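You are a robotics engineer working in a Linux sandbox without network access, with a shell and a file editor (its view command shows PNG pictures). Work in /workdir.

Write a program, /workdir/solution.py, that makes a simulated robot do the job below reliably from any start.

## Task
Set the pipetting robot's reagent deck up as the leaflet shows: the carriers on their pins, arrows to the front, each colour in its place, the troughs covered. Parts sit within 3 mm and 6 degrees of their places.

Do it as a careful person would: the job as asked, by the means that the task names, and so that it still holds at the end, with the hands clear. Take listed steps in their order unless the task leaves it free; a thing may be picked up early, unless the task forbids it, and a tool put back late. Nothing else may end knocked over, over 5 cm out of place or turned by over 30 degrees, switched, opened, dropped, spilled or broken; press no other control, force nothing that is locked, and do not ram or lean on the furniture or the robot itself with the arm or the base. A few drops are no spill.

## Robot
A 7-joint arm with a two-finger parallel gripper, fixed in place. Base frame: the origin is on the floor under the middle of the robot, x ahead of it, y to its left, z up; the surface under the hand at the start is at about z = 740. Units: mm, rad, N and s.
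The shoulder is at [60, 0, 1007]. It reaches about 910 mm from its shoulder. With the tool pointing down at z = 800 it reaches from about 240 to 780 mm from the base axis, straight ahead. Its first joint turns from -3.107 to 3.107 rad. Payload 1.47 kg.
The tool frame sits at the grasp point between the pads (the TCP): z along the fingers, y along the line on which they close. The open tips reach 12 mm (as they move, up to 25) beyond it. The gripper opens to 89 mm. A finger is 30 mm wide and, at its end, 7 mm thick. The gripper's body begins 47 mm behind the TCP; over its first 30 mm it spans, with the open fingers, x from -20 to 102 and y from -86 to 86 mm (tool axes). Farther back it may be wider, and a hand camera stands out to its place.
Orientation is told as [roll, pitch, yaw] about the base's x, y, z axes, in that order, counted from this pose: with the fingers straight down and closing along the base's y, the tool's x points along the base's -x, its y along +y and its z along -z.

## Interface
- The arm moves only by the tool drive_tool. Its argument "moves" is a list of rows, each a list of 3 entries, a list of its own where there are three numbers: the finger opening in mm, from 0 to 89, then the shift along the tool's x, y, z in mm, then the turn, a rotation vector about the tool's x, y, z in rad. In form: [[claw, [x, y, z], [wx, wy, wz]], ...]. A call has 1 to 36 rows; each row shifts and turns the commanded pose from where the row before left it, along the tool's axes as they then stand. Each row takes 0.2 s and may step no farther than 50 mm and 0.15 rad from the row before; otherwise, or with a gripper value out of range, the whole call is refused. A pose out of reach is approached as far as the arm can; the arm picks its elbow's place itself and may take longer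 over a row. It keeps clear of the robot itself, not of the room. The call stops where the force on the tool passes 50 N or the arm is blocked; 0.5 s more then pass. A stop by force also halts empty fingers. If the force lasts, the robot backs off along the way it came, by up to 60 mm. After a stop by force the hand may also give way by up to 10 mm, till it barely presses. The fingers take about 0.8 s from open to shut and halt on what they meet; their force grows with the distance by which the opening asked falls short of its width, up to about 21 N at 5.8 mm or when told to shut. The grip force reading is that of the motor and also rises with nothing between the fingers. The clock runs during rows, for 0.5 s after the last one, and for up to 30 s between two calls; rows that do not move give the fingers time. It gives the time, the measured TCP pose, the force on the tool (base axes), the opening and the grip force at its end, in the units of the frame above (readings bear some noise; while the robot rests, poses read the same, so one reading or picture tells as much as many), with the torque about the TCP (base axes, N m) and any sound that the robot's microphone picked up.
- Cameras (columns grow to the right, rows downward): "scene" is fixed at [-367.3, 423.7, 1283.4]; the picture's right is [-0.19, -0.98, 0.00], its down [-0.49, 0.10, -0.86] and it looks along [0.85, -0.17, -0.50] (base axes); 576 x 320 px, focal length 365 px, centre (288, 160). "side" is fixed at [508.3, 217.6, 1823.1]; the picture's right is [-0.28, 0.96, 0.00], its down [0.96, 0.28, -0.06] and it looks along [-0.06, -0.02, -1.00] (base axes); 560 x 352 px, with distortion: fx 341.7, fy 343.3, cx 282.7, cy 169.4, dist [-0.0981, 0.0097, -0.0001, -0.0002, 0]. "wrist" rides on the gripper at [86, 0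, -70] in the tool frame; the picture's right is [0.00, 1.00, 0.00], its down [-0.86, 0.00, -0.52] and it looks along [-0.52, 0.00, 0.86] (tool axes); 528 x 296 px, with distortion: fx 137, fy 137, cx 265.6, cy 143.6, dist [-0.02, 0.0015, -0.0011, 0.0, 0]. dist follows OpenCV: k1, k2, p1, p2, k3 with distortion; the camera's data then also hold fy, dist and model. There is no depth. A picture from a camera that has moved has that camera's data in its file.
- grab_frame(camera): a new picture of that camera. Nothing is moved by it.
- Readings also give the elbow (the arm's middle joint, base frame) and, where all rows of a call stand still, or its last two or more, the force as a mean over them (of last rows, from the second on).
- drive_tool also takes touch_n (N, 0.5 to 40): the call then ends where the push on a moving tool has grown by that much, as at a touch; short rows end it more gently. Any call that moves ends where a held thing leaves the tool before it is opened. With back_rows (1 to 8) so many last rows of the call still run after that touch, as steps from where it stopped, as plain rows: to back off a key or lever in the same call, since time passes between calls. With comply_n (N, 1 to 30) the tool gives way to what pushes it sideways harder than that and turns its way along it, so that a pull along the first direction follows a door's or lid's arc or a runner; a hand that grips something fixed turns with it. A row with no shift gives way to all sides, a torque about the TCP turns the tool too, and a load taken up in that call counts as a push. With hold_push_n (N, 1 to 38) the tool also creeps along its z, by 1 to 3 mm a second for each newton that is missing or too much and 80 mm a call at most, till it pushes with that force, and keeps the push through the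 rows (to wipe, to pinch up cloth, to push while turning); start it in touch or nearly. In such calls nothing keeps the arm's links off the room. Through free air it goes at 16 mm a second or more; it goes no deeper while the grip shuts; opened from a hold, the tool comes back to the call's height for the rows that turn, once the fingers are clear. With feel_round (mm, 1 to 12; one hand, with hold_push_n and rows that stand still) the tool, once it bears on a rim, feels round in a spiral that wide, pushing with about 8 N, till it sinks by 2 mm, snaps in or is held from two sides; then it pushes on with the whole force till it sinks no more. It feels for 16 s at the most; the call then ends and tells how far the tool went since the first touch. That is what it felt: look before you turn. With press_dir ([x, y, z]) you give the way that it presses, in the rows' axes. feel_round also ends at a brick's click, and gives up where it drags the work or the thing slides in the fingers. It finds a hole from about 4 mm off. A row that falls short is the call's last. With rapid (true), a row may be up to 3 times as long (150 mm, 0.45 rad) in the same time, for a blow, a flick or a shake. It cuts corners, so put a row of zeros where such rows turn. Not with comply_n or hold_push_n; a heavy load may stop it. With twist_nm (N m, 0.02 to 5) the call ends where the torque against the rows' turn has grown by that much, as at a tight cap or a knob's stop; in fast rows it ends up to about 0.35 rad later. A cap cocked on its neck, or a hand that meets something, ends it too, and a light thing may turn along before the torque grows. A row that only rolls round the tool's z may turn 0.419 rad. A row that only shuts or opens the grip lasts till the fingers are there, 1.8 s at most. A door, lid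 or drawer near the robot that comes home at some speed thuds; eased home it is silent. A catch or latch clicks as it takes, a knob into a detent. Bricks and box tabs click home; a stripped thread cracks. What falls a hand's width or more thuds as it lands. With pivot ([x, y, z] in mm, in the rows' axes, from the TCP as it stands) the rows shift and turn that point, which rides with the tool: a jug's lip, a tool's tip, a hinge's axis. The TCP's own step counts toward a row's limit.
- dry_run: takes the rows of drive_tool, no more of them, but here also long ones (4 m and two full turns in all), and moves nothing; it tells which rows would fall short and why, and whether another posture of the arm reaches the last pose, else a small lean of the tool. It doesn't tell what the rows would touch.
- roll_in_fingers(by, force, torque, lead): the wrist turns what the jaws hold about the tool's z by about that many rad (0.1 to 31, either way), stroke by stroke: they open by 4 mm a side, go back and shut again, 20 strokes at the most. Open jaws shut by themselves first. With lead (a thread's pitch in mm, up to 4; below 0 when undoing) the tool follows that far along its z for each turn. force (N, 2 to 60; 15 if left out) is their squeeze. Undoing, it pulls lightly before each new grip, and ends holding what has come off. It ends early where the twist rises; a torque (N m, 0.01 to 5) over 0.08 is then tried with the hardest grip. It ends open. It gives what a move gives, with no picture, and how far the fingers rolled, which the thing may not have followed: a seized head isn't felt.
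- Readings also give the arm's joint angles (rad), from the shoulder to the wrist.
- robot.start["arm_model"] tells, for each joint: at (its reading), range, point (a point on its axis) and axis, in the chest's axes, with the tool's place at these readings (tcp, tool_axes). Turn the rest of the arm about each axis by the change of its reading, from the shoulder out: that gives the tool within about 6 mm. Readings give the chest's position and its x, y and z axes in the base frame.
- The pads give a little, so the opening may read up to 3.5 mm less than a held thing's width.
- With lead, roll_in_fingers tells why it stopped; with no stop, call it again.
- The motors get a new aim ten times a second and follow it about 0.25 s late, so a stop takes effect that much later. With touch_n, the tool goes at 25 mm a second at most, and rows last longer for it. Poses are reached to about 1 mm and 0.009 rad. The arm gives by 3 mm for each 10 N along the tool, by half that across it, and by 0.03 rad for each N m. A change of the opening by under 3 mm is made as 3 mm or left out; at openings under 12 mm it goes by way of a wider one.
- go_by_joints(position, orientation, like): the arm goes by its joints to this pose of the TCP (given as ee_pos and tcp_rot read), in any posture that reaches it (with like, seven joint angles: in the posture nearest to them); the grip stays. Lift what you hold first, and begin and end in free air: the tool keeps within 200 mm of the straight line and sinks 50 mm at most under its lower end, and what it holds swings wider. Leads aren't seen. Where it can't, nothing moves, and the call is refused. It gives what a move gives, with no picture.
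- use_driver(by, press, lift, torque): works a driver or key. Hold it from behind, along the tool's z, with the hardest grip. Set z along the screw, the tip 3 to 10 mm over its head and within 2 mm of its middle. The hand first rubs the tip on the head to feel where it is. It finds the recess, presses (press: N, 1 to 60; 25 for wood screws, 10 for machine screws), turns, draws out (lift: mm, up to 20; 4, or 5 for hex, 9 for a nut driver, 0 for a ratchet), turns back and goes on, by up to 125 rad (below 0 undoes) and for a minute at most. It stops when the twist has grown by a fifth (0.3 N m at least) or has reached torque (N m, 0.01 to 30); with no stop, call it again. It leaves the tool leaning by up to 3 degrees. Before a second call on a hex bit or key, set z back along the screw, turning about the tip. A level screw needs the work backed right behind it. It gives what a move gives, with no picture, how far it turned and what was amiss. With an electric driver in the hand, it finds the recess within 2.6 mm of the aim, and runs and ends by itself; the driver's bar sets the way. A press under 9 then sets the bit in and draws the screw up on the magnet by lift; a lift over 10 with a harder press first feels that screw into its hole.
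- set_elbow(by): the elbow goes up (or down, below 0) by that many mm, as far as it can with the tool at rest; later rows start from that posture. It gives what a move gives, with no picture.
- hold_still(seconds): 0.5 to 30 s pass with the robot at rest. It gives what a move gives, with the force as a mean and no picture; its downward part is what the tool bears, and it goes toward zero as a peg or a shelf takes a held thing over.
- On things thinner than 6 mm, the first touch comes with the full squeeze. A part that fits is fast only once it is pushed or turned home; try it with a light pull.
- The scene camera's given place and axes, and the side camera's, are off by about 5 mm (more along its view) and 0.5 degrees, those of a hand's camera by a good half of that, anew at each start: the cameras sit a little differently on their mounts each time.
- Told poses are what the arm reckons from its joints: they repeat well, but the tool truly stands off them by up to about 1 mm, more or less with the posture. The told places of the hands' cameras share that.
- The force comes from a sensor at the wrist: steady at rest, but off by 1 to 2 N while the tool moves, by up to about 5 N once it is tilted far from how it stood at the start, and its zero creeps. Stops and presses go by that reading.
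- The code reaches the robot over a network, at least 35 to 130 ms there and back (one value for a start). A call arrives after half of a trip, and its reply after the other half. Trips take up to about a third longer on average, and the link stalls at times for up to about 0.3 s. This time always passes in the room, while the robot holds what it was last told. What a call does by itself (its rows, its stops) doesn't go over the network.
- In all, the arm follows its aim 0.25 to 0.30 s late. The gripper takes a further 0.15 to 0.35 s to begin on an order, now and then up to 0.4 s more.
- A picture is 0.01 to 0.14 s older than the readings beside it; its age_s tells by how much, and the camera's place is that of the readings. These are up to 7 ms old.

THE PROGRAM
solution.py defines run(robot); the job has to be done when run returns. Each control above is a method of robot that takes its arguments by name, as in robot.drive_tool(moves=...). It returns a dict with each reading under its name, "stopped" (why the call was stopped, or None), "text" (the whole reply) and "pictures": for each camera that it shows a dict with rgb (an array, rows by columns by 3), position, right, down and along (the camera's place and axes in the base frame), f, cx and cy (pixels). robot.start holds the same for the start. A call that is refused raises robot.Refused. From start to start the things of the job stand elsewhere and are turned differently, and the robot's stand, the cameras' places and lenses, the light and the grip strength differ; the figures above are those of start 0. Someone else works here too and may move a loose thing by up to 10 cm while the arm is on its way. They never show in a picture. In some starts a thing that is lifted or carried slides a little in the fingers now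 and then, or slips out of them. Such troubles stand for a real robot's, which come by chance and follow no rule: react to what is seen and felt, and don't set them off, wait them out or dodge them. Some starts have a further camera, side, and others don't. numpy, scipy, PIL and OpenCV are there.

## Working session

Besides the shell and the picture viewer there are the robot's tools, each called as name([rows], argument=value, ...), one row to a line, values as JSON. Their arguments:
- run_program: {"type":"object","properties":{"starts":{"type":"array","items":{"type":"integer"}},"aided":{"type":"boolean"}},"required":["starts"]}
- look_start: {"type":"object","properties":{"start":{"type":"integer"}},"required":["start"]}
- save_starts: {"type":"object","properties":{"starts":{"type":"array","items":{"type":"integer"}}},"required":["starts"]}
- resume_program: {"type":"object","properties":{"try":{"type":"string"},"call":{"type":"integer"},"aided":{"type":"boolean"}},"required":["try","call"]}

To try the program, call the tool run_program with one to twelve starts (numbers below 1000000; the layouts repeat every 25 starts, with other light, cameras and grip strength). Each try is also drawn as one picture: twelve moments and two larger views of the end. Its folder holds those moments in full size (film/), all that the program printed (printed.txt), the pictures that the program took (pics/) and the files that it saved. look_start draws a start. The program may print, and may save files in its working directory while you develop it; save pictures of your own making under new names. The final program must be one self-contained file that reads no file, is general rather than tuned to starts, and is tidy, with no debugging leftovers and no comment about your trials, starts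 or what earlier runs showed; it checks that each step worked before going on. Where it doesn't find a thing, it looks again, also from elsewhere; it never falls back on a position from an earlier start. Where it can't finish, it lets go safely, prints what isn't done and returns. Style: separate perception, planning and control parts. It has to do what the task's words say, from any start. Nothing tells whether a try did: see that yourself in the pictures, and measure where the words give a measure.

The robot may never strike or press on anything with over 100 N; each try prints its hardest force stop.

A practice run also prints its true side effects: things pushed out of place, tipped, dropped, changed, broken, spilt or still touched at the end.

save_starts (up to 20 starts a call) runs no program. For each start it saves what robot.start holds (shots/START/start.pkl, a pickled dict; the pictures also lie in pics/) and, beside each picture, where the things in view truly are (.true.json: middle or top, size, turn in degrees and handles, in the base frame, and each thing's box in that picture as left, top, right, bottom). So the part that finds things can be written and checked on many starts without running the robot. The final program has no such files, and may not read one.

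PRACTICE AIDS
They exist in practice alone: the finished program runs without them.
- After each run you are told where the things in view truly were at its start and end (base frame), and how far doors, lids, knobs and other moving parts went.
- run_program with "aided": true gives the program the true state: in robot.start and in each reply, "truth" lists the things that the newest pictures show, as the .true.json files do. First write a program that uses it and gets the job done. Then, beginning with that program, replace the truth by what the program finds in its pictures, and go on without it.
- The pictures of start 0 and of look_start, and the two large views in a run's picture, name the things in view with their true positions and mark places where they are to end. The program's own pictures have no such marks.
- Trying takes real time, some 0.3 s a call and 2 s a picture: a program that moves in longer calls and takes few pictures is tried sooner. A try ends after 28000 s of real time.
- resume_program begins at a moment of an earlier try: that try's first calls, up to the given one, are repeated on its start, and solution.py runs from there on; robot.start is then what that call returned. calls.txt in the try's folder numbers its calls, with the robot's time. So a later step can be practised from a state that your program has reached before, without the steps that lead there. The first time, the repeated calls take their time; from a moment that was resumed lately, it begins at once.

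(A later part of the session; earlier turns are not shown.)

```bash
cd /workdir && cat src/h_job.py; cat dev.py; cat sm.py
```

```text
# ========================================================================= the job

OVERLOOK = 1060.0          # a height for the tool above everything on the bench
ABOVE = 45.0               # how far over its place a held part is measured
TRIES = 12                 # the most moves spent on a part in one round

# Tool poses over the deck (x, y, height, heading, lean) that show the plate from several sides.
CALIBRATION = [(0, 0, 160, 0, 0), (0, -10, 110, 0, 0.3), (0, 0, 120, -1.5, 0), (0, 0, 120, 1.5, 0), (0, 0, 140, 2.5, -0.25)]
# The spots round the deck that a survey looks at.
SURVEY = [(-200, 20), (-380, 90), (-370, -40), (-100, -130), (130, -130), (220, 40), (370, -110), (390, 60), (320, 200)]
DULL = ("black", "white", "grey", "brown")


class Setback(Exception):
    """A step did not work out, and the part has to be looked for anew."""


class Scout:
    """Takes the hand camera round the bench and keeps the bench's model up to date."""

    def __init__(self, arm, bench, planner):
        self.arm, self.bench, self.planner = arm, bench, planner

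    def look(self):
        return self.bench.view(self.arm.picture(), self.arm.pose, self.arm.opening)

    def go(self, room, goal, opening):
        """Take the empty hand to a pose, and open it as asked on the way."""
        arm = self.arm
        points = np.vstack([hand_points(arm.claw), hand_points(opening)])
        path = self.planner.route(room, arm.aim, goal, points)
        if path is None:
            return False
        if opening != arm.claw:
            arm.follow(path[:1])
            arm.set_opening(opening)
        if room.clearance(goal[None], points)[0] < 3:
            return arm.follow(path[:-1]) and arm.follow([goal], step=4.5, touch_n=5)
        return arm.follow(path)

    def look_from(self, room, tool):
        """A list with the view from a free pose, empty if the hand does not get there.

        Straight moves let the elbow creep sideways, so it is put back here where there is room.
        """
        arrived = self.go(room, tool, FULL_OPENING)
        if abs(self.arm.joints[2]) > 0.45:
            self.arm.take_posture(self.arm.aim, self.planner.kinematics.solve([self.arm.aim])[0][0])
        return [self.look()] if arrived else []

    def views_of(self, points, reach, wishes, taken=()):
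        """Add pictures of the points to those taken, one for each wished turn and lean."""
        room, views = Room(self.bench), list(taken)
        for turn, lean in wishes:
            tool = self.planner.viewpoint(room, points, reach, turn, lean, views)
            views += self.look_from(room, tool) if tool is not None else []
        return views

    def overview(self, heading, radius, lean):
        """A view from high over the bench, in a direction and at a distance from the shoulder."""
        arm, kinematics = self.arm, self.planner.kinematics
        arm.follow([shifted(arm.aim, Z * max(0, OVERLOOK - arm.aim[2, 3]))])
        place = kinematics.shoulder[:2] + radius * np.array([np.cos(heading), np.sin(heading)])
        tool = tool_pose((*place, OVERLOOK), heading, lean)
        arm.take_posture(tool, kinematics.solve([tool])[0][0])
        return self.look()

    def find_deck(self):
        """Find the deck from above, and once more from nearer; give the views that calibrate the camera."""
        bench, overviews = self.bench, []
        bearing = self.planner.bearing(self.arm.pose[:3, 3])
        for turn in (0, 0.6, -0.6, 1.2, -1.2):
            overviews.append(self.overview(bearing + turn, 400, 0.2))
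            if bench.find_deck(overviews):
                overviews.append(self.overview(self.planner.bearing(bench.deck[:3, 3]), 340, 0.45))
                views = self.deck_views() if bench.find_deck(overviews) else []
                if len(views) > 2 and bench.calibrate(views):
                    return views
        return None

    def find_leaflet(self, views):
        if not self.bench.find_leaflet(views):
            spot = carry(self.bench.deck, [(0, 140, 60)])
            self.bench.find_leaflet(self.views_of(spot, 300, [(0.5, 0.3), (-0.5, 0.3)], views))

    def deck_views(self):
        deck, room, views = self.bench.deck, Room(self.bench), []
        back = np.arctan2(deck[1, 1], deck[0, 1])
        side = 1 if wrap(self.planner.bearing(deck[:3, 3]) - back) > 0 else -1
        for *place, heading, lean in CALIBRATION:
            views += self.look_from(room, tool_pose(carry(deck, place), back + side * heading, lean))
        return views

    def survey(self, parts, views=(), rounds=3):
        """Look all over the bench for the parts, from other sides each round till all are found."""
        bench, views = self.bench, list(views)
        missing = sorted(parts, key=lambda part: part.colour in DULL)
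        for count in range(rounds):
            for i, spot in enumerate(SURVEY):
                turn = bench.rng.uniform(-1.5, 1.5) if count else 0.7 * (i % 3 - 1)
                views += self.views_of(carry(bench.deck, [(*spot, 20)]), 250 - 30 * count, [(turn, 0.1)])
            missing = [part for part in missing if not (bench.find(part, views) or bench.find(part, views, effort=4))]
            views = views[-len(SURVEY):]
            if not missing:
                return

    def locate(self, part):
        """Measure a part from two sides, searching farther if it is not where it was; give the views."""
        bench, reach = self.bench, 135 + 0.3 * part.shape.size.max()
        for _ in range(4):
            if part.pose is None:
                self.survey([part], rounds=2)
                if part.pose is None:
                    break
            spot = part.middle
            views = self.views_of(carry(part.pose, part.shape.corners), reach, [(0.9, -0.2), (-0.9, -0.2)])
            if not (views and bench.find(part, views, spot)):
                views = self.views_of(spot[None], 240, [(-1.5, 0), (0, 0.2), (1.5, 0)], views)
                if not (views and bench.find(part, views, spot, 2.5 * NUDGE, effort=4)):
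                    part.pose = None
            elif norm(part.middle - spot) < 60:
                self.check_neighbours(part, views)
                return views
        raise Setback("I cannot find it")

    def check_neighbours(self, part, views):
        """Check the loose parts that the pictures show round a part; tell whether they lie as before."""
        bench, unchanged = self.bench, True
        for other in bench.parts:
            if other is part or other.pose is None or other.is_seated or norm(other.middle - part.middle) > 220:
                continue
            witnesses, before = [view for view in views if bench.is_in_sight(other, view)], other.middle
            if witnesses and not bench.is_there(other, witnesses):
                bench.find(other, views, before)
                note('neighbour', other, norm(other.middle - before))
                unchanged &= norm(other.middle - before) < 10
        return unchanged


class Handler:
    """Moves one part: grips it, carries it, lowers it under force watch and lets go."""

    def __init__(self, scout, part, may_seat):
        self.scout, self.arm, self.bench, self.planner = scout, scout.arm, scout.bench, scout.planner
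        self.part, self.may_seat, self.room = part, may_seat, Room(scout.bench, part)
        self.plan = self.planner.transfer(self.room, part, may_seat)

    def move(self, views):
        self.approach(views)
        source = self.part.pose
        try:
            self.grip()
            self.deliver(source)
        finally:
            self.arm.set_opening(max(opening_for(self.plan.width), self.arm.opening + 6))
            self.withdraw()

    def withdraw(self):
        self.arm.follow([self.arm.aim @ pose((0, 0, -APPROACH))], step=15)

    def approach(self, views):
        """Stop short of the part, make sure that nothing has moved, close in and look once more."""
        arm, part, plan = self.arm, self.part, self.plan
        if not self.scout.go(self.room, plan.pick @ pose((0, 0, -APPROACH)), plan.opening):
            self.planner.failures.append(plan.pick)
            raise Setback("the hand did not get there")
        view = self.scout.look()
        if not (self.bench.is_there(part, [view]) and self.scout.check_neighbours(part, [view])):
            raise Setback("things have moved")
        seen = refine(part, part.pose, views + [view], self.bench.solids(part), self.bench.ground(part), (2, 1.5))
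        part.pose, plan.pick = seen, seen @ inverse(part.pose) @ plan.pick
        arrived = arm.follow([plan.pick @ pose((0, 0, -0.8 * APPROACH)), plan.pick], step=4.5, touch_n=5)
        if not (arrived and self.bench.is_there(part, [self.scout.look()])):
            self.planner.failures.append(plan.pick)
            self.withdraw()
            raise Setback("it is not between the fingers" if arrived else "the fingers met something")

    def grip(self):
        self.arm.set_opening(0)
        if not self.is_holding():
            self.planner.failures.append(self.plan.pick)
            raise Setback("the grip missed")

    @property
    def held(self):
        """Where the part is if it has not shifted in the fingers."""
        return self.arm.pose @ inverse(self.plan.grip)

    def is_holding(self):
        return -3.8 < self.arm.opening - self.plan.width < 2.5

    def follow(self, path, **options):
        """Move with the part in hand; tell whether the end of the path was reached."""
        arrived = self.arm.follow(path, **options)
        self.part.pose = self.held
        if not self.is_holding():
            self.part.pose = settle(self.part.shape, self.held[None], self.bench.floor)[0]
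            raise Setback("it slipped out of the fingers")
        return arrived

    def deliver(self, source):
        """Bring the held part to its target; failing that to a free spot, or back to its source."""
        misfits = 0
        for _ in range(8):
            self.follow([shifted(self.arm.aim, 20 * Z)], step=5, touch_n=15)
            if misfits >= 2:
                self.may_seat, misfits = False, 0
                self.retarget(source)
            if not self.carry_over():
                misfits += 1
            elif (tool := self.measure(source)) is None:
                misfits += 0.5
            elif self.lower(tool):
                return
            else:
                misfits += 1
        self.follow([shifted(self.arm.aim, -200 * Z)], step=4, touch_n=5)
        raise Setback("it does not go down into place")

    def carry_over(self):
        plan = self.plan
        above = shifted(plan.target @ plan.grip, ABOVE * Z)
        points = np.vstack([hand_points(plan.width), carry(inverse(plan.grip), self.part.shape.corners)])
        path = [above] if self.is_over(above) else self.planner.route(self.room, self.arm.aim, above, points)
        return path is not None and self.follow(path)

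    def is_over(self, tool):
        return norm((tool - self.arm.aim)[:2, 3]) < 15 and norm(turn_between(tool, self.arm.aim)) < 0.15

    def measure(self, source):
        """Look how the part sits in the fingers and where its place is; give the tool's pose
        for putting it there, or None if the hand has to go elsewhere first.
        """
        plan, part, view = self.plan, self.part, self.scout.look()
        held = self.bench.in_hand(part, self.held, view)
        held = self.held if held is None else held
        plan.grip, target = inverse(held) @ view.tool, plan.target
        if plan.is_seat:
            target = self.bench.seat_as_seen(part, view, held) @ inverse(self.bench.goal(part)) @ target
        tool = target @ plan.grip
        if not self.planner.can_hold(self.room, tool, plan.width):
            self.retarget(source)
            return None
        return tool if self.is_over(tool) else None

    def retarget(self, source):
        plan = self.planner.put_down(self.room, self.part, self.plan, self.may_seat)
        self.plan = plan or Transfer(0, self.plan.grip, self.plan.width, source, False)

    def lower(self, tool):
        """Lower the part till it touches; tell whether it went far enough down to be let go."""
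        self.follow([shifted(tool, (ABOVE - 10) * Z), shifted(tool, -1.5 * Z)], step=3.2, touch_n=7)
        short, depth = self.arm.pose[2, 3] - tool[2, 3], self.part.depth
        note('lowered', self.part, short, self.arm.reading)
        if self.plan.is_seat and depth / 2 < short < depth + 6:
            self.arm.feel_in(5, 10)
            short = self.arm.pose[2, 3] - tool[2, 3]
            note('felt', self.part, short, self.arm.reading)
            self.part.pose = self.held
        return short < (depth / 2 if self.plan.is_seat else 20)


def clear_away(scout, parts):
    """Move the first of the parts that can be gripped to a free spot; tell whether there was one."""
    for part in parts:
        views = scout.locate(part)
        handler = Handler(scout, part, may_seat=False)
        if handler.plan is not None:
            handler.move(views)
            scout.locate(part)
            return True
    return False


def set_in(scout, part):
    """Bring a part to its place, by way of other spots if need be, and see that it sits there."""
    bench, planner = scout.bench, scout.planner
    for attempt in range(TRIES):
        try:
            if attempt % 5 == 4:
                scout.survey([other for other in bench.parts if not other.is_seated], rounds=1)
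            views = scout.locate(part)
            part.is_seated = bench.is_home(part, part.pose)
            if part.is_seated:
                part.pose = bench.goal(part)
                return
            if clear_away(scout, planner.in_the_way(part, bench.goal(part), 12)):
                continue
            handler = Handler(scout, part, may_seat=True)
            if handler.plan is not None:
                handler.move(views)
            elif not clear_away(scout, planner.in_the_way(part, part.pose, 70)):
                print(f"{part.name}: there is no way to grip it")
                return
        except Setback as setback:
            print(f"{part.name}: {setback}")
            if part.pose is None:
                return


def inspect(scout):
    """Look at the deck from three sides, and strike out the parts that do not show in their places."""
    bench = scout.bench
    views = scout.views_of(carry(bench.deck, [(0, 0, 50)]), 190, [(-1.3, 0.1), (0, 0.2), (1.3, 0.1)])
    for part in reversed(bench.parts):
        if part.is_seated and not any(other.is_seated and other.bearer is part for other in bench.parts):
            part.is_seated = bench.find(part, views, part.middle, 20) and bench.is_home(part, part.pose)
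            if part.is_seated:
                part.pose = bench.goal(part)


def run(robot):
    arm, bench = Arm(robot), Bench()
    camera = inverse(arm.pose) @ View(robot.start["pictures"]["wrist"], arm.pose, arm.opening).told
    scout = Scout(arm, bench, Planner(Kinematics(robot.start), bench, camera))
    note('begin', scout)
    views = scout.find_deck()
    if views is None:
        print("Not done: I cannot find the deck.")
        return
    scout.find_leaflet(views)
    scout.survey(bench.parts, views)
    for _ in range(3):
        for part in scout.planner.order():
            if not part.is_seated and part.can_be_seated:
                set_in(scout, part)
        inspect(scout)
        if all(part.is_seated for part in bench.parts):
            break
    arm.follow([shifted(arm.aim, 50 * Z)])
    missing = [part.name for part in bench.parts if not part.is_seated]
    print("Not in place: " + ", ".join(missing) if missing else "The deck is set up.")

# ---------------------------------------------------------------- dev only
import resource, pickle, time, traceback
np.set_printoptions(precision=2, suppress=True, linewidth=170)
DEV = dict(views=[], events=[], truth={}, calls=0, last=None, said=[], now=[])
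KINDS = {'trough carrier': 'trough carrier', 'vial carrier': 'vial carrier', 'tip carrier': 'tip carrier', 'trough': 'reagent trough', 'vial': 'dye vial', 'cup': 'used tip cup', 'rack': 'pipette tip rack'}


def _err(part, T):
    kind = 'trough lid' if part.name.startswith('lid') else KINDS.get(part.name) or KINDS[part.name.split()[-1]]
    c = carry(T, part.shape.middle)
    ts = [t for t in DEV['now'] if t['name'] == kind]
    if not ts:
        return ''
    t = min(ts, key=lambda t: norm(c - t['centre']))
    per = {0: 1e-9, 1: 360, 2: 180}[part.symmetry]
    dy = (np.degrees(np.arctan2(T[1, 0], T[0, 0])) - t['yaw'] + per / 2) % per - per / 2
    return f"ERR {np.round(c - t['centre'], 1)} yaw {dy:.0f} tilt {np.degrees(tilt(T)):.0f}/{t['tilt']}"


def note(kind, *a):
    ids = lambda views: [getattr(v, 'n', -1) for v in views]
    say = lambda *x: print(f"  [{DEV['calls']}]", *x)
    if kind == 'begin':
        DEV['scout'] = a[0]
    elif kind == 'standing':
        i = np.argmax(a[0] * a[1])
        say('standing', *[round(float(x[i]), 2) for x in a])
    elif kind == 'shows':
        if DEV['last']:
            c, e, n = a[0]
            what, DEV['last'] = DEV['last'], None
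            DEV['events'][-1]['shows'] = (c, e, n)
            if not what.startswith('confirm') or e < .33 or c < .45 or n < 20:
                say(what, f"c{c:.2f} e{e:.2f} n{n:.0f}")
    elif kind in ('find', 'confirm', 'in hand'):
        part, T, views = a[:3]
        b = DEV['scout'].bench
        DEV['events'].append(dict(kind=kind, part=b.parts.index(part), T=T, views=ids(views), more=a[3:], poses=[p.pose for p in b.parts], seated=[p.is_seated for p in b.parts]))
        if T is None:
            say(kind, part.name, 'nothing')
        else:
            v = ids(views)
            DEV['last'] = f"{kind} {part.name} v{v if len(v) < 5 else len(v)} @{carry(inverse(b.deck), carry(T, part.shape.middle)).round(0)} {_err(part, T)}" + DEV.pop('home', '')
            if kind == 'in hand':
                d = inverse(views[0].tool) @ T @ inverse(a[3]) @ views[0].tool
                m = views[0].tool[:3, :3].T @ (carry(T, part.shape.middle) - carry(a[3], part.shape.middle))
                DEV['last'] += f" slid {m.round(1)} {turn_between(np.eye(4), d)[1]:.3f} {a[4].round(1)}"
    elif kind == 'transfer':
        part, p = a[:2]
        say('plan', part.name, 'seat' if p.is_seat else 'PARK', f"w{p.width:.0f} lean {lean_of(p.pick):.2f}->{lean_of(p.target @ p.grip):.2f} tw {a[2]} grip {p.grip[:3, 3].round(0)} cost {p.cost:.2f}")
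    elif kind in ('lowered', 'felt'):
        say(kind, f"short {a[1]:.1f} f {a[2]['force']} {str(a[2]['stopped'])[:60]}")
    elif kind == 'miss':
        if norm(a[1][:3, 3]) < 30:
            say('miss', a[0].name, a[1][:3, 3].round(1), f"tilt {tilt(a[1]):.3f} yaw {np.arctan2(a[1][1, 0], a[1][0, 0]):.3f}")
    elif kind == 'home':
        DEV['home'] = f" home {a[3](a[1]):.2f} free {a[3](a[2]) if a[2] is not None else 0:.2f}"
    elif kind == 'neighbour':
        say('NEIGHBOUR', a[0].name, round(a[1], 1))


class Spy:
    def __init__(self, robot):
        self.robot, self.start, self.Refused = robot, robot.start, robot.Refused

    def __getattr__(self, name):
        def call(**k):
            r = getattr(self.robot, name)(**k)
            DEV['calls'] += 1
            if DEV['calls'] > 700:
                raise KeyboardInterrupt
            if name == 'grab_frame':
                DEV['now'] = list(r.get('truth') or [])
            elif r['stopped'] and not ('touch_n' in k and k['moves'][0][0] == 0 and 'as much as' in r['stopped']):
                print(f"  [{DEV['calls']}] STOPPED {name}: {r['stopped'][:70]} | f {r['force']} w {r['gripper_width']} j {r['joint angles']}")
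            DEV['t'] = r.get('time_s', DEV.get('t'))
            return r
        return call


_view, _run, _follow = Bench.view, run, Arm.follow


def _spy_view(self, picture, tool, opening):
    v = _view(self, picture, tool, opening)
    v.n = len(DEV['views'])
    DEV['views'].append(dict(pic=dict(picture), T=tool, w=opening, truth=DEV['now'], call=DEV['calls'], j=DEV['scout'].arm.joints))
    return v


def _spy_follow(self, path, *a, **k):
    ok = _follow(self, path, *a, **k)
    if not ok and self.reading['stopped'] is None:
        print(f"  [{DEV['calls']}] SHORT by {(path[-1] - self.pose)[:3, 3]} {turn_between(self.pose, path[-1])} j {self.joints}")
    return ok


Bench.view, Arm.follow = _spy_view, _spy_follow


_print, _log = print, open('dev.txt', 'w')


def print(*a):
    if a and isinstance(a[0], str) and not a[0].startswith((' ', 'calls', '*', 'Trace')):
        DEV['said'].append(f"[{DEV['calls']}] {a[0]}")
    _print(*a, file=_log, flush=True)


def run(robot):
    t = time.process_time()
    try:
        _run(Spy(robot))
    except BaseException:
        _print(traceback.format_exc()[-900:])
    b = DEV['scout'].bench
    j = np.array([v['j'] for v in DEV['views']])
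    _print('; '.join(DEV['said'][-14:]))
    _print(f"rss {resource.getrusage(0).ru_maxrss / 1e3:.0f} calls {DEV['calls']} pics {len(DEV['views'])} cpu {time.process_time() - t:.0f} sim {DEV['t']} j3 {j[:, 2].min():.2f} {j[:, 2].max():.2f}")
    pickle.dump(dict(log=DEV['views'], events=DEV['events'], deck=b.deck, leaflet=b.leaflet, mount=b.mount, white=b.white,
                     start={k: (dict(v) if k == 'pictures' else v) for k, v in dict(robot.start).items()}), open('log.pkl', 'wb'))
"""print only the odd lines of dev logs"""
import sys,re,glob
for name in sys.argv[1:]:
  for f in sorted(glob.glob(f'runs/{name}*/dev.txt')):
    print('=====',f)
    for l in open(f):
        l=l.rstrip();odd=False
        m=re.search(r'ERR \[(.*?)\] yaw (\S+) tilt (\d+)/(\d+)',l)
        if m:
            e=[abs(float(x)) for x in m.group(1).split()];far=re.search(r' v\d+ ',l) or 'confirm' in l
            c=re.search(r'c(\S+) e(\S+) n(\d+)$',l)
            odd=max(e)>(4 if far else 2) or abs(float(m.group(2)))>(6 if far else 3) or abs(int(m.group(3))-int(m.group(4)))>(8 if far else 3)
            if c and 'confirm' not in l and 'in hand' not in l and not re.search(r'v\[\d+\]',l): odd|=float(c.group(1))<.5 or float(c.group(2))<.32
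            s=re.search(r'slid \[(.*?)\] (\S+)',l)
            if s: odd|=max(abs(float(x)) for x in s.group(1).split())>3 or abs(float(s.group(2)))>.03
        elif 'lowered' in l: odd=abs(float(re.search(r'short (\S+)',l).group(1)))>2.2
        elif 'miss' in l: odd=max(abs(float(x)) for x in re.search(r'\[([^\]]*?)\] tilt',l).group(1).split())>1.6
        elif ' plan ' in l: odd='PARK' in l or float(l.split()[-1])>1.6
        else: odd=True
        if odd: print(l[:185])
```

run_program(starts=[215,216,218,219,220,222,224], aided=true)

```text
start 215: the program ran to its end; ended at 869 s after 365 calls; force stops 0; side effects: none; picture: runs/016_start215/film.png
truly, at the start (base frame, mm): deck plate middle [456.0, 216.0, 761.0], turned -45.0 degrees; trough carrier middle [212.0, 529.0, 758.0], turned 144.0 degrees; vial carrier middle [253.0, 419.0, 758.0], turned -45.0 degrees; tip carrier middle [316.0, 356.0, 758.0], turned -45.0 degrees; reagent trough middle [629.0, 141.0, 768.0], turned -45.0 degrees; trough lid middle [784.0, -22.0, 759.0], turned 15.0 degrees; reagent trough middle [734.0, 59.0, 768.0], turned 32.0 degrees; trough lid middle [791.0, 114.0, 751.0], turned 57.0 degrees; dye vial middle [782.0, 201.0, 769.0], turned -44.0 degrees; dye vial middle [735.0, 173.0, 769.0], turned -101.0 degrees; dye vial middle [380.0, 99.0, 777.0], turned 154.0 degrees; dye vial middle [532.0, -111.0, 769.0], turned -154.0 degrees; pipette tip rack middle [732.0, -83.0, 771.0], turned -112.0 degrees; used tip cup middle [615.0, -38.0, 775.0], turned -111.0 degrees; deck kit board middle [445.0, 205.0, 752.0], turned -45.0 degrees; draining peg middle [757.0, -247.0, 793.0], turned -45.0 degrees
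truly, at the end (base frame, mm): deck plate middle [456.0, 216.0, 761.0], turned -45.0 degrees; trough carrier middle [398.0, 274.0, 773.0], turned -45.0 degrees; vial carrier middle [456.0, 216.0, 773.0], turned -45.0 degrees; tip carrier middle [514.0, 158.0, 773.0], turned -45.0 degrees; reagent trough middle [373.0, 249.0, 788.0], turned -45.0 degrees; trough lid middle [423.0, 299.0, 812.0], turned 135.0 degrees; reagent trough middle [424.0, 299.0, 788.0], turned 135.0 degrees; trough lid middle [372.0, 249.0, 812.0], turned -45.0 degrees; dye vial middle [418.0, 178.0, 797.0], turned 99.0 degrees; dye vial middle [443.0, 204.0, 797.0], turned 31.0 degrees; dye vial middle [468.0, 229.0, 797.0], turned 171.0 degrees; dye vial middle [494.0, 254.0, 797.0], turned -118.0 degrees; pipette tip rack middle [490.0, 134.0, 791.0], turned -45.0 degrees; used tip cup middle [543.0, 186.0, 795.0], turned -91.0 degrees; deck kit board middle [445.0, 205.0, 752.0], turned -45.0 degrees; deck leaflet middle [639.0, 430.0, 873.0], turned -51.0 degrees
[145] brown trough: it slipped out of the fingers; [365] The deck is set up.
rss 530 calls 365 pics 114 cpu 121 sim 868.6 j3 -0.43 0.47

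start 216: the program ran to its end; ended at 885 s after 368 calls; force stops 0; side effects: none; picture: runs/016_start216/film.png
truly, at the start (base frame, mm): deck plate middle [491.0, 251.0, 761.0], turned -45.0 degrees; trough carrier middle [233.0, 509.0, 758.0], turned -45.0 degrees; vial carrier middle [289.0, 454.0, 758.0], turned -45.0 degrees; tip carrier middle [351.0, 391.0, 758.0], turned -45.0 degrees; reagent trough middle [665.0, 177.0, 768.0], turned -45.0 degrees; trough lid middle [658.0, 46.0, 759.0], turned -176.0 degrees; reagent trough middle [707.0, 134.0, 768.0], turned -45.0 degrees; trough lid middle [724.0, -110.0, 757.0], turned -88.0 degrees; dye vial middle [433.0, 63.0, 769.0], turned -134.0 degrees; dye vial middle [885.0, 115.0, 769.0], turned -79.0 degrees; dye vial middle [626.0, -93.0, 777.0], turned -2.0 degrees; dye vial middle [675.0, -30.0, 777.0], turned -30.0 degrees; pipette tip rack middle [764.0, -53.0, 771.0], turned 48.0 degrees; used tip cup middle [855.0, 7.0, 771.0], turned -117.0 degrees; deck kit board middle [481.0, 240.0, 752.0], turned -45.0 degrees; deck leaflet middle [686.0, 460.0, 873.0], turned -36.0 degrees
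truly, at the end (base frame, mm): deck plate middle [491.0, 250.0, 761.0], turned -46.0 degrees; trough carrier middle [433.0, 308.0, 773.0], turned -45.0 degrees; vial carrier middle [490.0, 250.0, 773.0], turned -46.0 degrees; tip carrier middle [548.0, 191.0, 773.0], turned -45.0 degrees; reagent trough middle [409.0, 284.0, 788.0], turned -45.0 degrees; trough lid middle [409.0, 284.0, 812.0], turned 135.0 degrees; reagent trough middle [458.0, 333.0, 788.0], turned -45.0 degrees; trough lid middle [458.0, 334.0, 812.0], turned -45.0 degrees; dye vial middle [452.0, 212.0, 797.0], turned -127.0 degrees; dye vial middle [477.0, 238.0, 797.0], turned 169.0 degrees; dye vial middle [503.0, 263.0, 797.0], turned 57.0 degrees; dye vial middle [529.0, 288.0, 797.0], turned 14.0 degrees; pipette tip rack middle [524.0, 167.0, 791.0], turned 135.0 degrees; used tip cup middle [576.0, 220.0, 795.0], turned -59.0 degrees; deck kit board middle [481.0, 240.0, 752.0], turned -45.0 degrees; deck leaflet middle [686.0, 460.0, 873.0], turned -36.0 degrees
[51] tip carrier: it slipped out of the fingers; [368] The deck is set up.
rss 527 calls 368 pics 114 cpu 134 sim 884.6 j3 -0.42 0.73

start 218: the program ran to its end; ended at 888 s after 366 calls; force stops 0; side effects: none; picture: runs/016_start218/film.png
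truly, at the start (base frame, mm): deck plate middle [425.0, -170.0, 761.0], turned -90.0 degrees; trough carrier middle [425.0, 195.0, 758.0], turned -90.0 degrees; vial carrier middle [425.0, 117.0, 758.0], turned -90.0 degrees; tip carrier middle [425.0, 28.0, 758.0], turned -90.0 degrees; reagent trough middle [495.0, -345.0, 768.0], turned -90.0 degrees; trough lid middle [487.0, -587.0, 758.0], turned -159.0 degrees; reagent trough middle [495.0, -405.0, 768.0], turned -90.0 degrees; trough lid middle [380.0, -593.0, 757.0], turned 178.0 degrees; dye vial middle [256.0, -312.0, 769.0], turned -168.0 degrees; dye vial middle [416.0, -330.0, 777.0], turned -81.0 degrees; dye vial middle [278.0, -498.0, 777.0], turned 35.0 degrees; dye vial middle [489.0, -516.0, 777.0], turned -119.0 degrees; pipette tip rack middle [612.0, -538.0, 763.0], turned 93.0 degrees; used tip cup middle [284.0, -572.0, 775.0], turned 108.0 degrees; draining peg middle [311.0, -710.0, 793.0], turned -90.0 degrees; draining peg middle [359.0, -710.0, 793.0], turned -90.0 degrees
truly, at the end (base frame, mm): deck plate middle [425.0, -170.0, 761.0], turned -90.0 degrees; trough carrier middle [425.0, -88.0, 773.0], turned -90.0 degrees; vial carrier middle [425.0, -170.0, 773.0], turned -90.0 degrees; tip carrier middle [426.0, -252.0, 773.0], turned -90.0 degrees; reagent trough middle [391.0, -88.0, 788.0], turned -90.0 degrees; trough lid middle [391.0, -89.0, 812.0], turned 90.0 degrees; reagent trough middle [461.0, -88.0, 788.0], turned 90.0 degrees; trough lid middle [461.0, -88.0, 812.0], turned 90.0 degrees; dye vial middle [372.0, -171.0, 797.0], turned -138.0 degrees; dye vial middle [408.0, -170.0, 797.0], turned -3.0 degrees; dye vial middle [444.0, -170.0, 797.0], turned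 97.0 degrees; dye vial middle [480.0, -170.0, 797.0], turned -68.0 degrees; pipette tip rack middle [392.0, -252.0, 791.0], turned -90.0 degrees; used tip cup middle [465.0, -253.0, 795.0], turned 141.0 degrees; deck kit board middle [410.0, -170.0, 752.0], turned -90.0 degrees; deck leaflet middle [679.0, -201.0, 873.0], turned -96.0 degrees
[50] tip carrier: it slipped out of the fingers; [114] white trough: it is not between the fingers; [365] The deck is set up.
rss 525 calls 365 pics 115 cpu 119 sim 887.9 j3 -0.42 0.47

start 219: the program ran to its end; ended at 1064 s after 445 calls; force stops 0; side effects: none; picture: runs/016_start219/film.png
truly, at the start (base frame, mm): deck plate middle [421.0, 322.0, 761.0], turned -45.0 degrees; trough carrier middle [163.0, 580.0, 758.0], turned -45.0 degrees; vial carrier middle [218.0, 525.0, 758.0], turned -45.0 degrees; tip carrier middle [281.0, 462.0, 758.0], turned -45.0 degrees; reagent trough middle [602.0, 256.0, 768.0], turned -150.0 degrees; trough lid middle [520.0, 142.0, 759.0], turned -16.0 degrees; reagent trough middle [636.0, 205.0, 768.0], turned -45.0 degrees; trough lid middle [782.0, 214.0, 751.0], turned -177.0 degrees; dye vial middle [687.0, 171.0, 777.0], turned -171.0 degrees; dye vial middle [612.0, 157.0, 777.0], turned -43.0 degrees; dye vial middle [632.0, 127.0, 777.0], turned -109.0 degrees; dye vial middle [648.0, -25.0, 777.0], turned -124.0 degrees; pipette tip rack middle [746.0, 104.0, 771.0], turned 178.0 degrees; used tip cup middle [520.0, -22.0, 770.0], turned 170.0 degrees; deck kit board middle [410.0, 311.0, 752.0], turned -45.0 degrees
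truly, at the end (base frame, mm): deck plate middle [421.0, 322.0, 761.0], turned -45.0 degrees; trough carrier middle [363.0, 380.0, 773.0], turned -45.0 degrees; vial carrier middle [421.0, 322.0, 773.0], turned -45.0 degrees; tip carrier middle [478.0, 264.0, 773.0], turned -45.0 degrees; reagent trough middle [338.0, 355.0, 788.0], turned -45.0 degrees; trough lid middle [388.0, 406.0, 812.0], turned -45.0 degrees; reagent trough middle [388.0, 406.0, 788.0], turned -45.0 degrees; trough lid middle [337.0, 355.0, 812.0], turned 135.0 degrees; dye vial middle [383.0, 284.0, 797.0], turned -119.0 degrees; dye vial middle [408.0, 309.0, 797.0], turned 54.0 degrees; dye vial middle [435.0, 335.0, 797.0], turned -69.0 degrees; dye vial middle [460.0, 360.0, 797.0], turned -78.0 degrees; pipette tip rack middle [454.0, 240.0, 791.0], turned 135.0 degrees; used tip cup middle [507.0, 292.0, 795.0], turned -141.0 degrees; deck kit board middle [410.0, 311.0, 752.0], turned -45.0 degrees; deck leaflet middle [627.0, 499.0, 873.0], turned -54.0 degrees
[160] lid of the white trough: things have moved; [179] lid of the white trough: the grip missed; [194] lid of the white trough: the grip missed; [210] lid of the white trough: the grip missed; [245] lid of the white trough: the grip missed; [445] The deck is set up.
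rss 544 calls 445 pics 140 cpu 174 sim 1063.9 j3 -0.43 0.56

start 220: the program ran to its end; ended at 762 s after 345 calls; force stops 0; side effects: none; picture: runs/016_start220/film.png
truly, at the start (base frame, mm): deck plate middle [491.0, 180.0, 761.0], turned -45.0 degrees; trough carrier middle [233.0, 438.0, 758.0], turned -45.0 degrees; vial carrier middle [289.0, 383.0, 758.0], turned -45.0 degrees; tip carrier middle [351.0, 320.0, 758.0], turned -45.0 degrees; reagent trough middle [665.0, 106.0, 768.0], turned -45.0 degrees; trough lid middle [486.0, -37.0, 758.0], turned -95.0 degrees; reagent trough middle [707.0, 64.0, 768.0], turned -45.0 degrees; trough lid middle [644.0, -42.0, 759.0], turned 12.0 degrees; dye vial middle [419.0, 4.0, 769.0], turned 77.0 degrees; dye vial middle [740.0, -100.0, 777.0], turned 174.0 degrees; dye vial middle [660.0, -170.0, 777.0], turned -91.0 degrees; dye vial middle [717.0, -188.0, 769.0], turned -36.0 degrees; pipette tip rack middle [817.0, 8.0, 771.0], turned -50.0 degrees; used tip cup middle [587.0, 28.0, 775.0], turned -4.0 degrees; draining peg middle [793.0, -282.0, 793.0], turned -45.0 degrees
truly, at the end (base frame, mm): deck plate middle [491.0, 180.0, 761.0], turned -45.0 degrees; trough carrier middle [434.0, 239.0, 773.0], turned -45.0 degrees; vial carrier middle [492.0, 180.0, 773.0], turned -45.0 degrees; tip carrier middle [550.0, 123.0, 773.0], turned -45.0 degrees; reagent trough middle [409.0, 214.0, 788.0], turned -45.0 degrees; trough lid middle [459.0, 264.0, 812.0], turned -45.0 degrees; reagent trough middle [459.0, 264.0, 788.0], turned -45.0 degrees; trough lid middle [410.0, 215.0, 812.0], turned 135.0 degrees; dye vial middle [454.0, 143.0, 797.0], turned 84.0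 degrees; dye vial middle [480.0, 168.0, 797.0], turned -138.0 degrees; dye vial middle [505.0, 193.0, 797.0], turned -28.0 degrees; dye vial middle [531.0, 218.0, 797.0], turned -30.0 degrees; pipette tip rack middle [525.0, 99.0, 791.0], turned -45.0 degrees; used tip cup middle [579.0, 151.0, 795.0], turned 5.0 degrees; deck kit board middle [481.0, 170.0, 752.0], turned -45.0 degrees; deck leaflet middle [690.0, 350.0, 873.0], turned -47.0 degrees
[345] The deck is set up.
rss 525 calls 345 pics 110 cpu 115 sim 762.4 j3 -0.42 0.43

start 222: the program ran to its end; ended at 998 s after 387 calls; force stops 0; side effects: none; picture: runs/016_start222/film.png
truly, at the start (base frame, mm): deck plate middle [425.0, -70.0, 761.0], turned -90.0 degrees; trough carrier middle [425.0, 295.0, 758.0], turned -90.0 degrees; vial carrier middle [425.0, 217.0, 758.0], turned -90.0 degrees; tip carrier middle [425.0, 128.0, 758.0], turned -90.0 degrees; reagent trough middle [495.0, -245.0, 768.0], turned -90.0 degrees; trough lid middle [452.0, -466.0, 759.0], turned -179.0 degrees; reagent trough middle [503.0, -382.0, 768.0], turned -84.0 degrees; trough lid middle [379.0, -330.0, 759.0], turned -31.0 degrees; dye vial middle [323.0, -435.0, 777.0], turned 73.0 degrees; dye vial middle [251.0, -186.0, 769.0], turned -44.0 degrees; dye vial middle [283.0, -342.0, 777.0], turned -10.0 degrees; dye vial middle [252.0, -145.0, 769.0], turned 119.0 degrees; pipette tip rack middle [640.0, -368.0, 763.0], turned -148.0 degrees; used tip cup middle [531.0, -470.0, 775.0], turned 109.0 degrees; deck kit board middle [410.0, -70.0, 752.0], turned -90.0 degrees; draining peg middle [311.0, -610.0, 793.0], turned -90.0 degrees
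truly, at the end (base frame, mm): deck plate middle [424.0, -70.0, 761.0], turned -90.0 degrees; trough carrier middle [423.0, 12.0, 773.0], turned -90.0 degrees; vial carrier middle [425.0, -70.0, 773.0], turned -90.0 degrees; tip carrier middle [424.0, -151.0, 773.0], turned -90.0 degrees; reagent trough middle [388.0, 12.0, 788.0], turned 90.0 degrees; trough lid middle [388.0, 11.0, 812.0], turned 90.0 degrees; reagent trough middle [458.0, 12.0, 788.0], turned -90.0 degrees; trough lid middle [458.0, 11.0, 812.0], turned 90.0 degrees; dye vial middle [371.0, -70.0, 797.0], turned 93.0 degrees; dye vial middle [407.0, -70.0, 797.0], turned -13.0 degrees; dye vial middle [443.0, -70.0, 797.0], turned 52.0 degrees; dye vial middle [479.0, -70.0, 797.0], turned 125.0 degrees; pipette tip rack middle [390.0, -151.0, 791.0], turned -90.0 degrees; used tip cup middle [465.0, -151.0, 795.0], turned 139.0 degrees; deck kit board middle [410.0, -70.0, 752.0], turned -90.0 degrees; deck leaflet middle [686.0, -86.0, 873.0], turned -93.0 degrees
[90] trough carrier: things have moved; [387] The deck is set up.
rss 528 calls 387 pics 120 cpu 144 sim 997.9 j3 -0.42 0.46

start 224: the program ran to its end; ended at 797 s after 346 calls; force stops 0; side effects: none; picture: runs/016_start224/film.png
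truly, at the start (base frame, mm): deck plate middle [456.0, 216.0, 761.0], turned -45.0 degrees; trough carrier middle [177.0, 477.0, 758.0], turned -18.0 degrees; vial carrier middle [253.0, 419.0, 758.0], turned -45.0 degrees; tip carrier middle [316.0, 356.0, 758.0], turned -45.0 degrees; reagent trough middle [629.0, 141.0, 768.0], turned -45.0 degrees; trough lid middle [564.0, 76.0, 759.0], turned -45.0 degrees; reagent trough middle [659.0, 99.0, 768.0], turned -24.0 degrees; trough lid middle [439.0, 26.0, 759.0], turned -172.0 degrees; dye vial middle [585.0, -21.0, 777.0], turned -30.0 degrees; dye vial middle [699.0, 71.0, 777.0], turned -23.0 degrees; dye vial middle [804.0, 33.0, 777.0], turned -10.0 degrees; dye vial middle [729.0, 20.0, 777.0], turned 8.0 degrees; pipette tip rack middle [801.0, -31.0, 770.0], turned -132.0 degrees; used tip cup middle [626.0, -122.0, 775.0], turned -45.0 degrees; deck kit board middle [445.0, 205.0, 752.0], turned -45.0 degrees; deck leaflet middle [649.0, 396.0, 873.0], turned -44.0 degrees
truly, at the end (base frame, mm): deck plate middle [456.0, 216.0, 761.0], turned -45.0 degrees; trough carrier middle [398.0, 274.0, 773.0], turned -45.0 degrees; vial carrier middle [457.0, 216.0, 773.0], turned -45.0 degrees; tip carrier middle [514.0, 158.0, 773.0], turned -45.0 degrees; reagent trough middle [374.0, 249.0, 788.0], turned -45.0 degrees; trough lid middle [424.0, 299.0, 812.0], turned -45.0 degrees; reagent trough middle [424.0, 299.0, 788.0], turned -45.0 degrees; trough lid middle [375.0, 250.0, 812.0], turned 135.0 degrees; dye vial middle [419.0, 178.0, 797.0], turned 1.0 degrees; dye vial middle [444.0, 203.0, 797.0], turned 57.0 degrees; dye vial middle [470.0, 228.0, 797.0], turned -1.0 degrees; dye vial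 middle [494.0, 253.0, 797.0], turned 49.0 degrees; pipette tip rack middle [491.0, 134.0, 791.0], turned 135.0 degrees; used tip cup middle [543.0, 187.0, 795.0], turned -17.0 degrees; deck kit board middle [445.0, 205.0, 752.0], turned -45.0 degrees; deck leaflet middle [649.0, 396.0, 873.0], turned -44.0 degrees
[346] The deck is set up.
rss 524 calls 346 pics 110 cpu 117 sim 796.6 j3 -0.45 0.44
```

```bash
cd /workdir && python3 sm.py 016
```

```text
===== runs/016_start215/dev.txt
  [3] standing 0.74 0.51 246.0
  [6] standing 0.82 0.57 303.0
  [16] standing 0.91 0.61 74.0
  [59] find green vial v[21, 22] @[  29. -137.   37.] ERR [-1.8 -0.4 -0.1] yaw 0 tilt 0/0 c0.70 e0.30 n62
  [97] in hand trough carrier v[34] @[-82.  -0.  73.] ERR [-1.1  0.2 -0.6] yaw -0 tilt 0/1 slid [ 0.5 -0.4  4.4] -0.001 [5.5 5.5 5.6 2.5 5.6 2.5 4.7] c0.72 e0.57 n37
  [121] lowered short 12.8 f [-0.2, -0.6, -0.3] stopped in row 14: the force on the tool changed by as much
  [122] felt short 0.3 f [13.4, 2.0, 4.9] None
  [124] SHORT by [7.83 1.9  6.46] [ 0.   -0.02 -0.  ] j [ 0.58 -0.14  0.09  2.5   0.04  0.77 -0.14]
  [143] STOPPED drive_tool: stopped in row 6: the held thing left the tool; the commanded pose is  | f [0.3, -0.5, 0.6] w 0.0 j [0.354, 0.705, -0.22, 1.316, 0.159, 1.134, 0.789]
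brown trough: it slipped out of the fingers
  [241] find green vial v[74, 75] @[  30. -136.   37.] ERR [-0.9 -0.5  0. ] yaw -0 tilt 0/0 c0.69 e0.30 n61
  [349] in hand tip rack v[108] @[ 82. -35.  91.] ERR [-1.3 -0.1  0.5] yaw 0 tilt 0/0 slid [-0.1 -0.   3.7] -0.000 [3.7 3.7 2.1 3.7 3.6 3.6 2.1] c0.64 e0.24 n83
The deck is set up.
===== runs/016_start216/dev.txt
  [3] standing 0.8 0.45 316.0
  [6] standing 0.83 0.52 316.0
  [16] standing 0.9 0.6 74.0
  [49] STOPPED drive_tool: stopped in row 4: the held thing left the tool; the commanded pose is  | f [0.1, -0.1, -0.1] w 9.5 j [0.923, 0.232, -0.106, 2.105, 0.035, 0.805, 0.01]
tip carrier: it slipped out of the fingers
  [68] lowered short 9.7 f [0.3, 0.1, -1.4] stopped in row 14: the force on the tool changed by as much
  [69] felt short -1.2 f [9.5, 3.1, 1.9] None
  [71] SHORT by [4.74 2.09 4.49] [-0.   -0.01 -0.01] j [ 0.55  0.31 -0.19  2.02  0.1   0.81 -0.49]
  [77] miss tip carrier [ 0.  -2.4 -0.1] tilt 0.000 yaw -0.008
  [92] lowered short 10.9 f [-1.0, -0.6, -0.2] stopped in row 14: the force on the tool changed by as much
  [93] STOPPED drive_tool: stopped in row 4: it sank and bears again, or is held from two sides;  | f [0.2, 0.2, -1.0] w 33.8 j [0.63, 0.363, -0.106, 2.129, 0.066, 0.651, -0.3]
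  [93] felt short -0.2 f [0.2, 0.2, -1.0] stopped in row 4: it sank and bears again, or is held from t
  [138] in hand white trough v[45] @[-82. -35.  88.] ERR [-0.3  0.1  1.5] yaw 0 tilt 0/0 slid [-0.1 -0.2  4.4] 0.000 [4.2 4.2 4.3 3.9 4.2 3.2 2.6] c0.89 e0.46 n26
  [197] plan lid of the brown trough seat w12 lean 0.21->0.26 tw 0 grip [ 0. -7. 43.] cost 1.68
  [207] in hand lid of the brown trough v[66] @[-82.  35. 118.] ERR [ 0.7 -0.   2.2] yaw 0 tilt 0/3 slid [ 0.5  0.  -0.3] -0.000 [3.8 3.8 3.8 3.7 3.7 3.8 3.7] c0.85 e0.47 n22
  [208] lowered short 2.7 f [-0.2, -0.3, 0.2] stopped in row 17: the force on the tool changed by as much
  [303] lowered short 13.8 f [0.4, -0.2, 0.3] stopped in row 14: the force on the tool changed by as much
  [304] STOPPED drive_tool: stopped in row 4: it sank and bears again, or is held from two sides;  | f [0.3, -0.9, 0.2] w 17.5 j [0.339, 0.464, 0.239, 1.887, -0.162, 0.813, -0.122]
  [304] felt short -1.2 f [0.3, -0.9, 0.2] stopped in row 4: it sank and bears again, or is held from t
  [320] find used tip cup v[99] @[436.  83.  27.] ERR [ 3.9 -5.1 -3. ] yaw -0 tilt 0/15 c0.67 e0.53 n67
  [327] lowered short 14.9 f [0.0, -0.5, 0.1] stopped in row 14: the force on the tool changed by as much
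  [328] STOPPED drive_tool: stopped in row 4: it sank and bears again, or is held from two sides;  | f [0.2, -1.1, 0.5] w 37.6 j [-0.321, 0.414, 0.689, 2.243, 0.417, 0.202, -1.173]
  [328] felt short 0.3 f [0.2, -1.1, 0.5] stopped in row 4: it sank and bears again, or is held from t
  [347] find tip rack v[107] @[406. -23.  30.] ERR [-1.4  1.2  0.1] yaw -1 tilt 6/0 c0.80 e0.42 n56
  [352] lowered short 14.4 f [0.1, -0.1, 0.2] stopped in row 14: the force on the tool changed by as much
  [353] STOPPED drive_tool: stopped in row 4: it sank and bears again, or is held from two sides;  | f [-0.1, -0.3, 0.4] w 44.1 j [0.298, 0.18, 0.026, 2.382, 0.326, 0.363, -0.754]
  [353] felt short -0.7 f [-0.1, -0.3, 0.4] stopped in row 4: it sank and bears again, or is held from t
  [361] miss tip rack [ 0.1 -2.4 -0. ] tilt 0.000 yaw -0.004
The deck is set up.
===== runs/016_start218/dev.txt
  [3] standing 0.72 0.46 231.0
  [5] standing 0.79 0.55 232.0
  [15] standing 0.94 0.67 63.0
  [48] STOPPED drive_tool: stopped in row 12: the held thing left the tool; the commanded pose is | f [0.1, 0.2, 0.5] w 43.1 j [-0.297, 0.124, -0.311, 2.32, 0.058, 0.705, -0.648]
tip carrier: it slipped out of the fingers
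  [113] confirm white trough v[39] @[175.  67.  27.] ERR [-2.6 59.4 -1. ] yaw 1 tilt 0/0 c0.15 e-0.08 n80
white trough: it is not between the fingers
  [147] find lid of the white trough v[49] @[417.  61.  18.] ERR [-0.6 -0.   0.3] yaw 6 tilt 13/16 c0.71 e0.29 n77
  [159] lowered short 13.0 f [-0.1, 0.8, 0.4] stopped in row 13: the force on the tool changed by as much
  [160] felt short -0.6 f [-2.0, -0.6, 13.6] None
  [162] SHORT by [ 1.18 -1.38  6.6 ] [ 0.   -0.01 -0.01] j [-0.35 -0.06  0.15  2.41 -0.01  0.8  -0.23]
  [172] plan lid of the white trough seat w12 lean 0.56->0.79 tw 0 grip [-0.  6. 41.] cost 3.55
  [207] lowered short 5.3 f [-0.7, 1.1, 1.3] stopped in row 16: the force on the tool changed by as much
  [208] STOPPED drive_tool: stopped in row 4: it sank and bears again, or is held from two sides;  | f [0.0, 0.9, 1.2] w 12.0 j [-0.681, 0.229, 0.511, 2.147, -0.178, 1.068, -0.061]
  [208] felt short 0.2 f [0.0, 0.9, 1.2] stopped in row 4: it sank and bears again, or is held from t
The deck is set up.
===== runs/016_start219/dev.txt
  [3] standing 0.77 0.6 298.0
  [6] standing 0.81 0.65 316.0
  [16] standing 0.91 0.63 66.0
  [156] plan lid of the white trough seat w26 lean 0.26->0.26 tw 0 grip [ 0.  0. 41.] cost 1.73
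  [160] confirm lid of the white trough v[53] @[332. 180.  11.] ERR [-56.   14.5  -0.2] yaw -1 tilt 0/0 c0.01 e0.01 n85
lid of the white trough: things have moved
  [170] plan lid of the white trough seat w26 lean 0.52->0.52 tw 0.25 grip [ 7.  0. 40.] cost 3.87Traceback (most recent call last):
  File "/workdir/sm.py", line 17, in <module>
    elif 'miss' in l: odd=max(abs(float(x)) for x in re.search(r'\[([^\]]*?)\] tilt',l).group(1).split())>1.6
                                                     ^^^^^^^^^^^^^^^^^^^^^^^^^^^^^^^^^^^^^^^^
AttributeError: 'NoneType' object has no attribute 'group'
```

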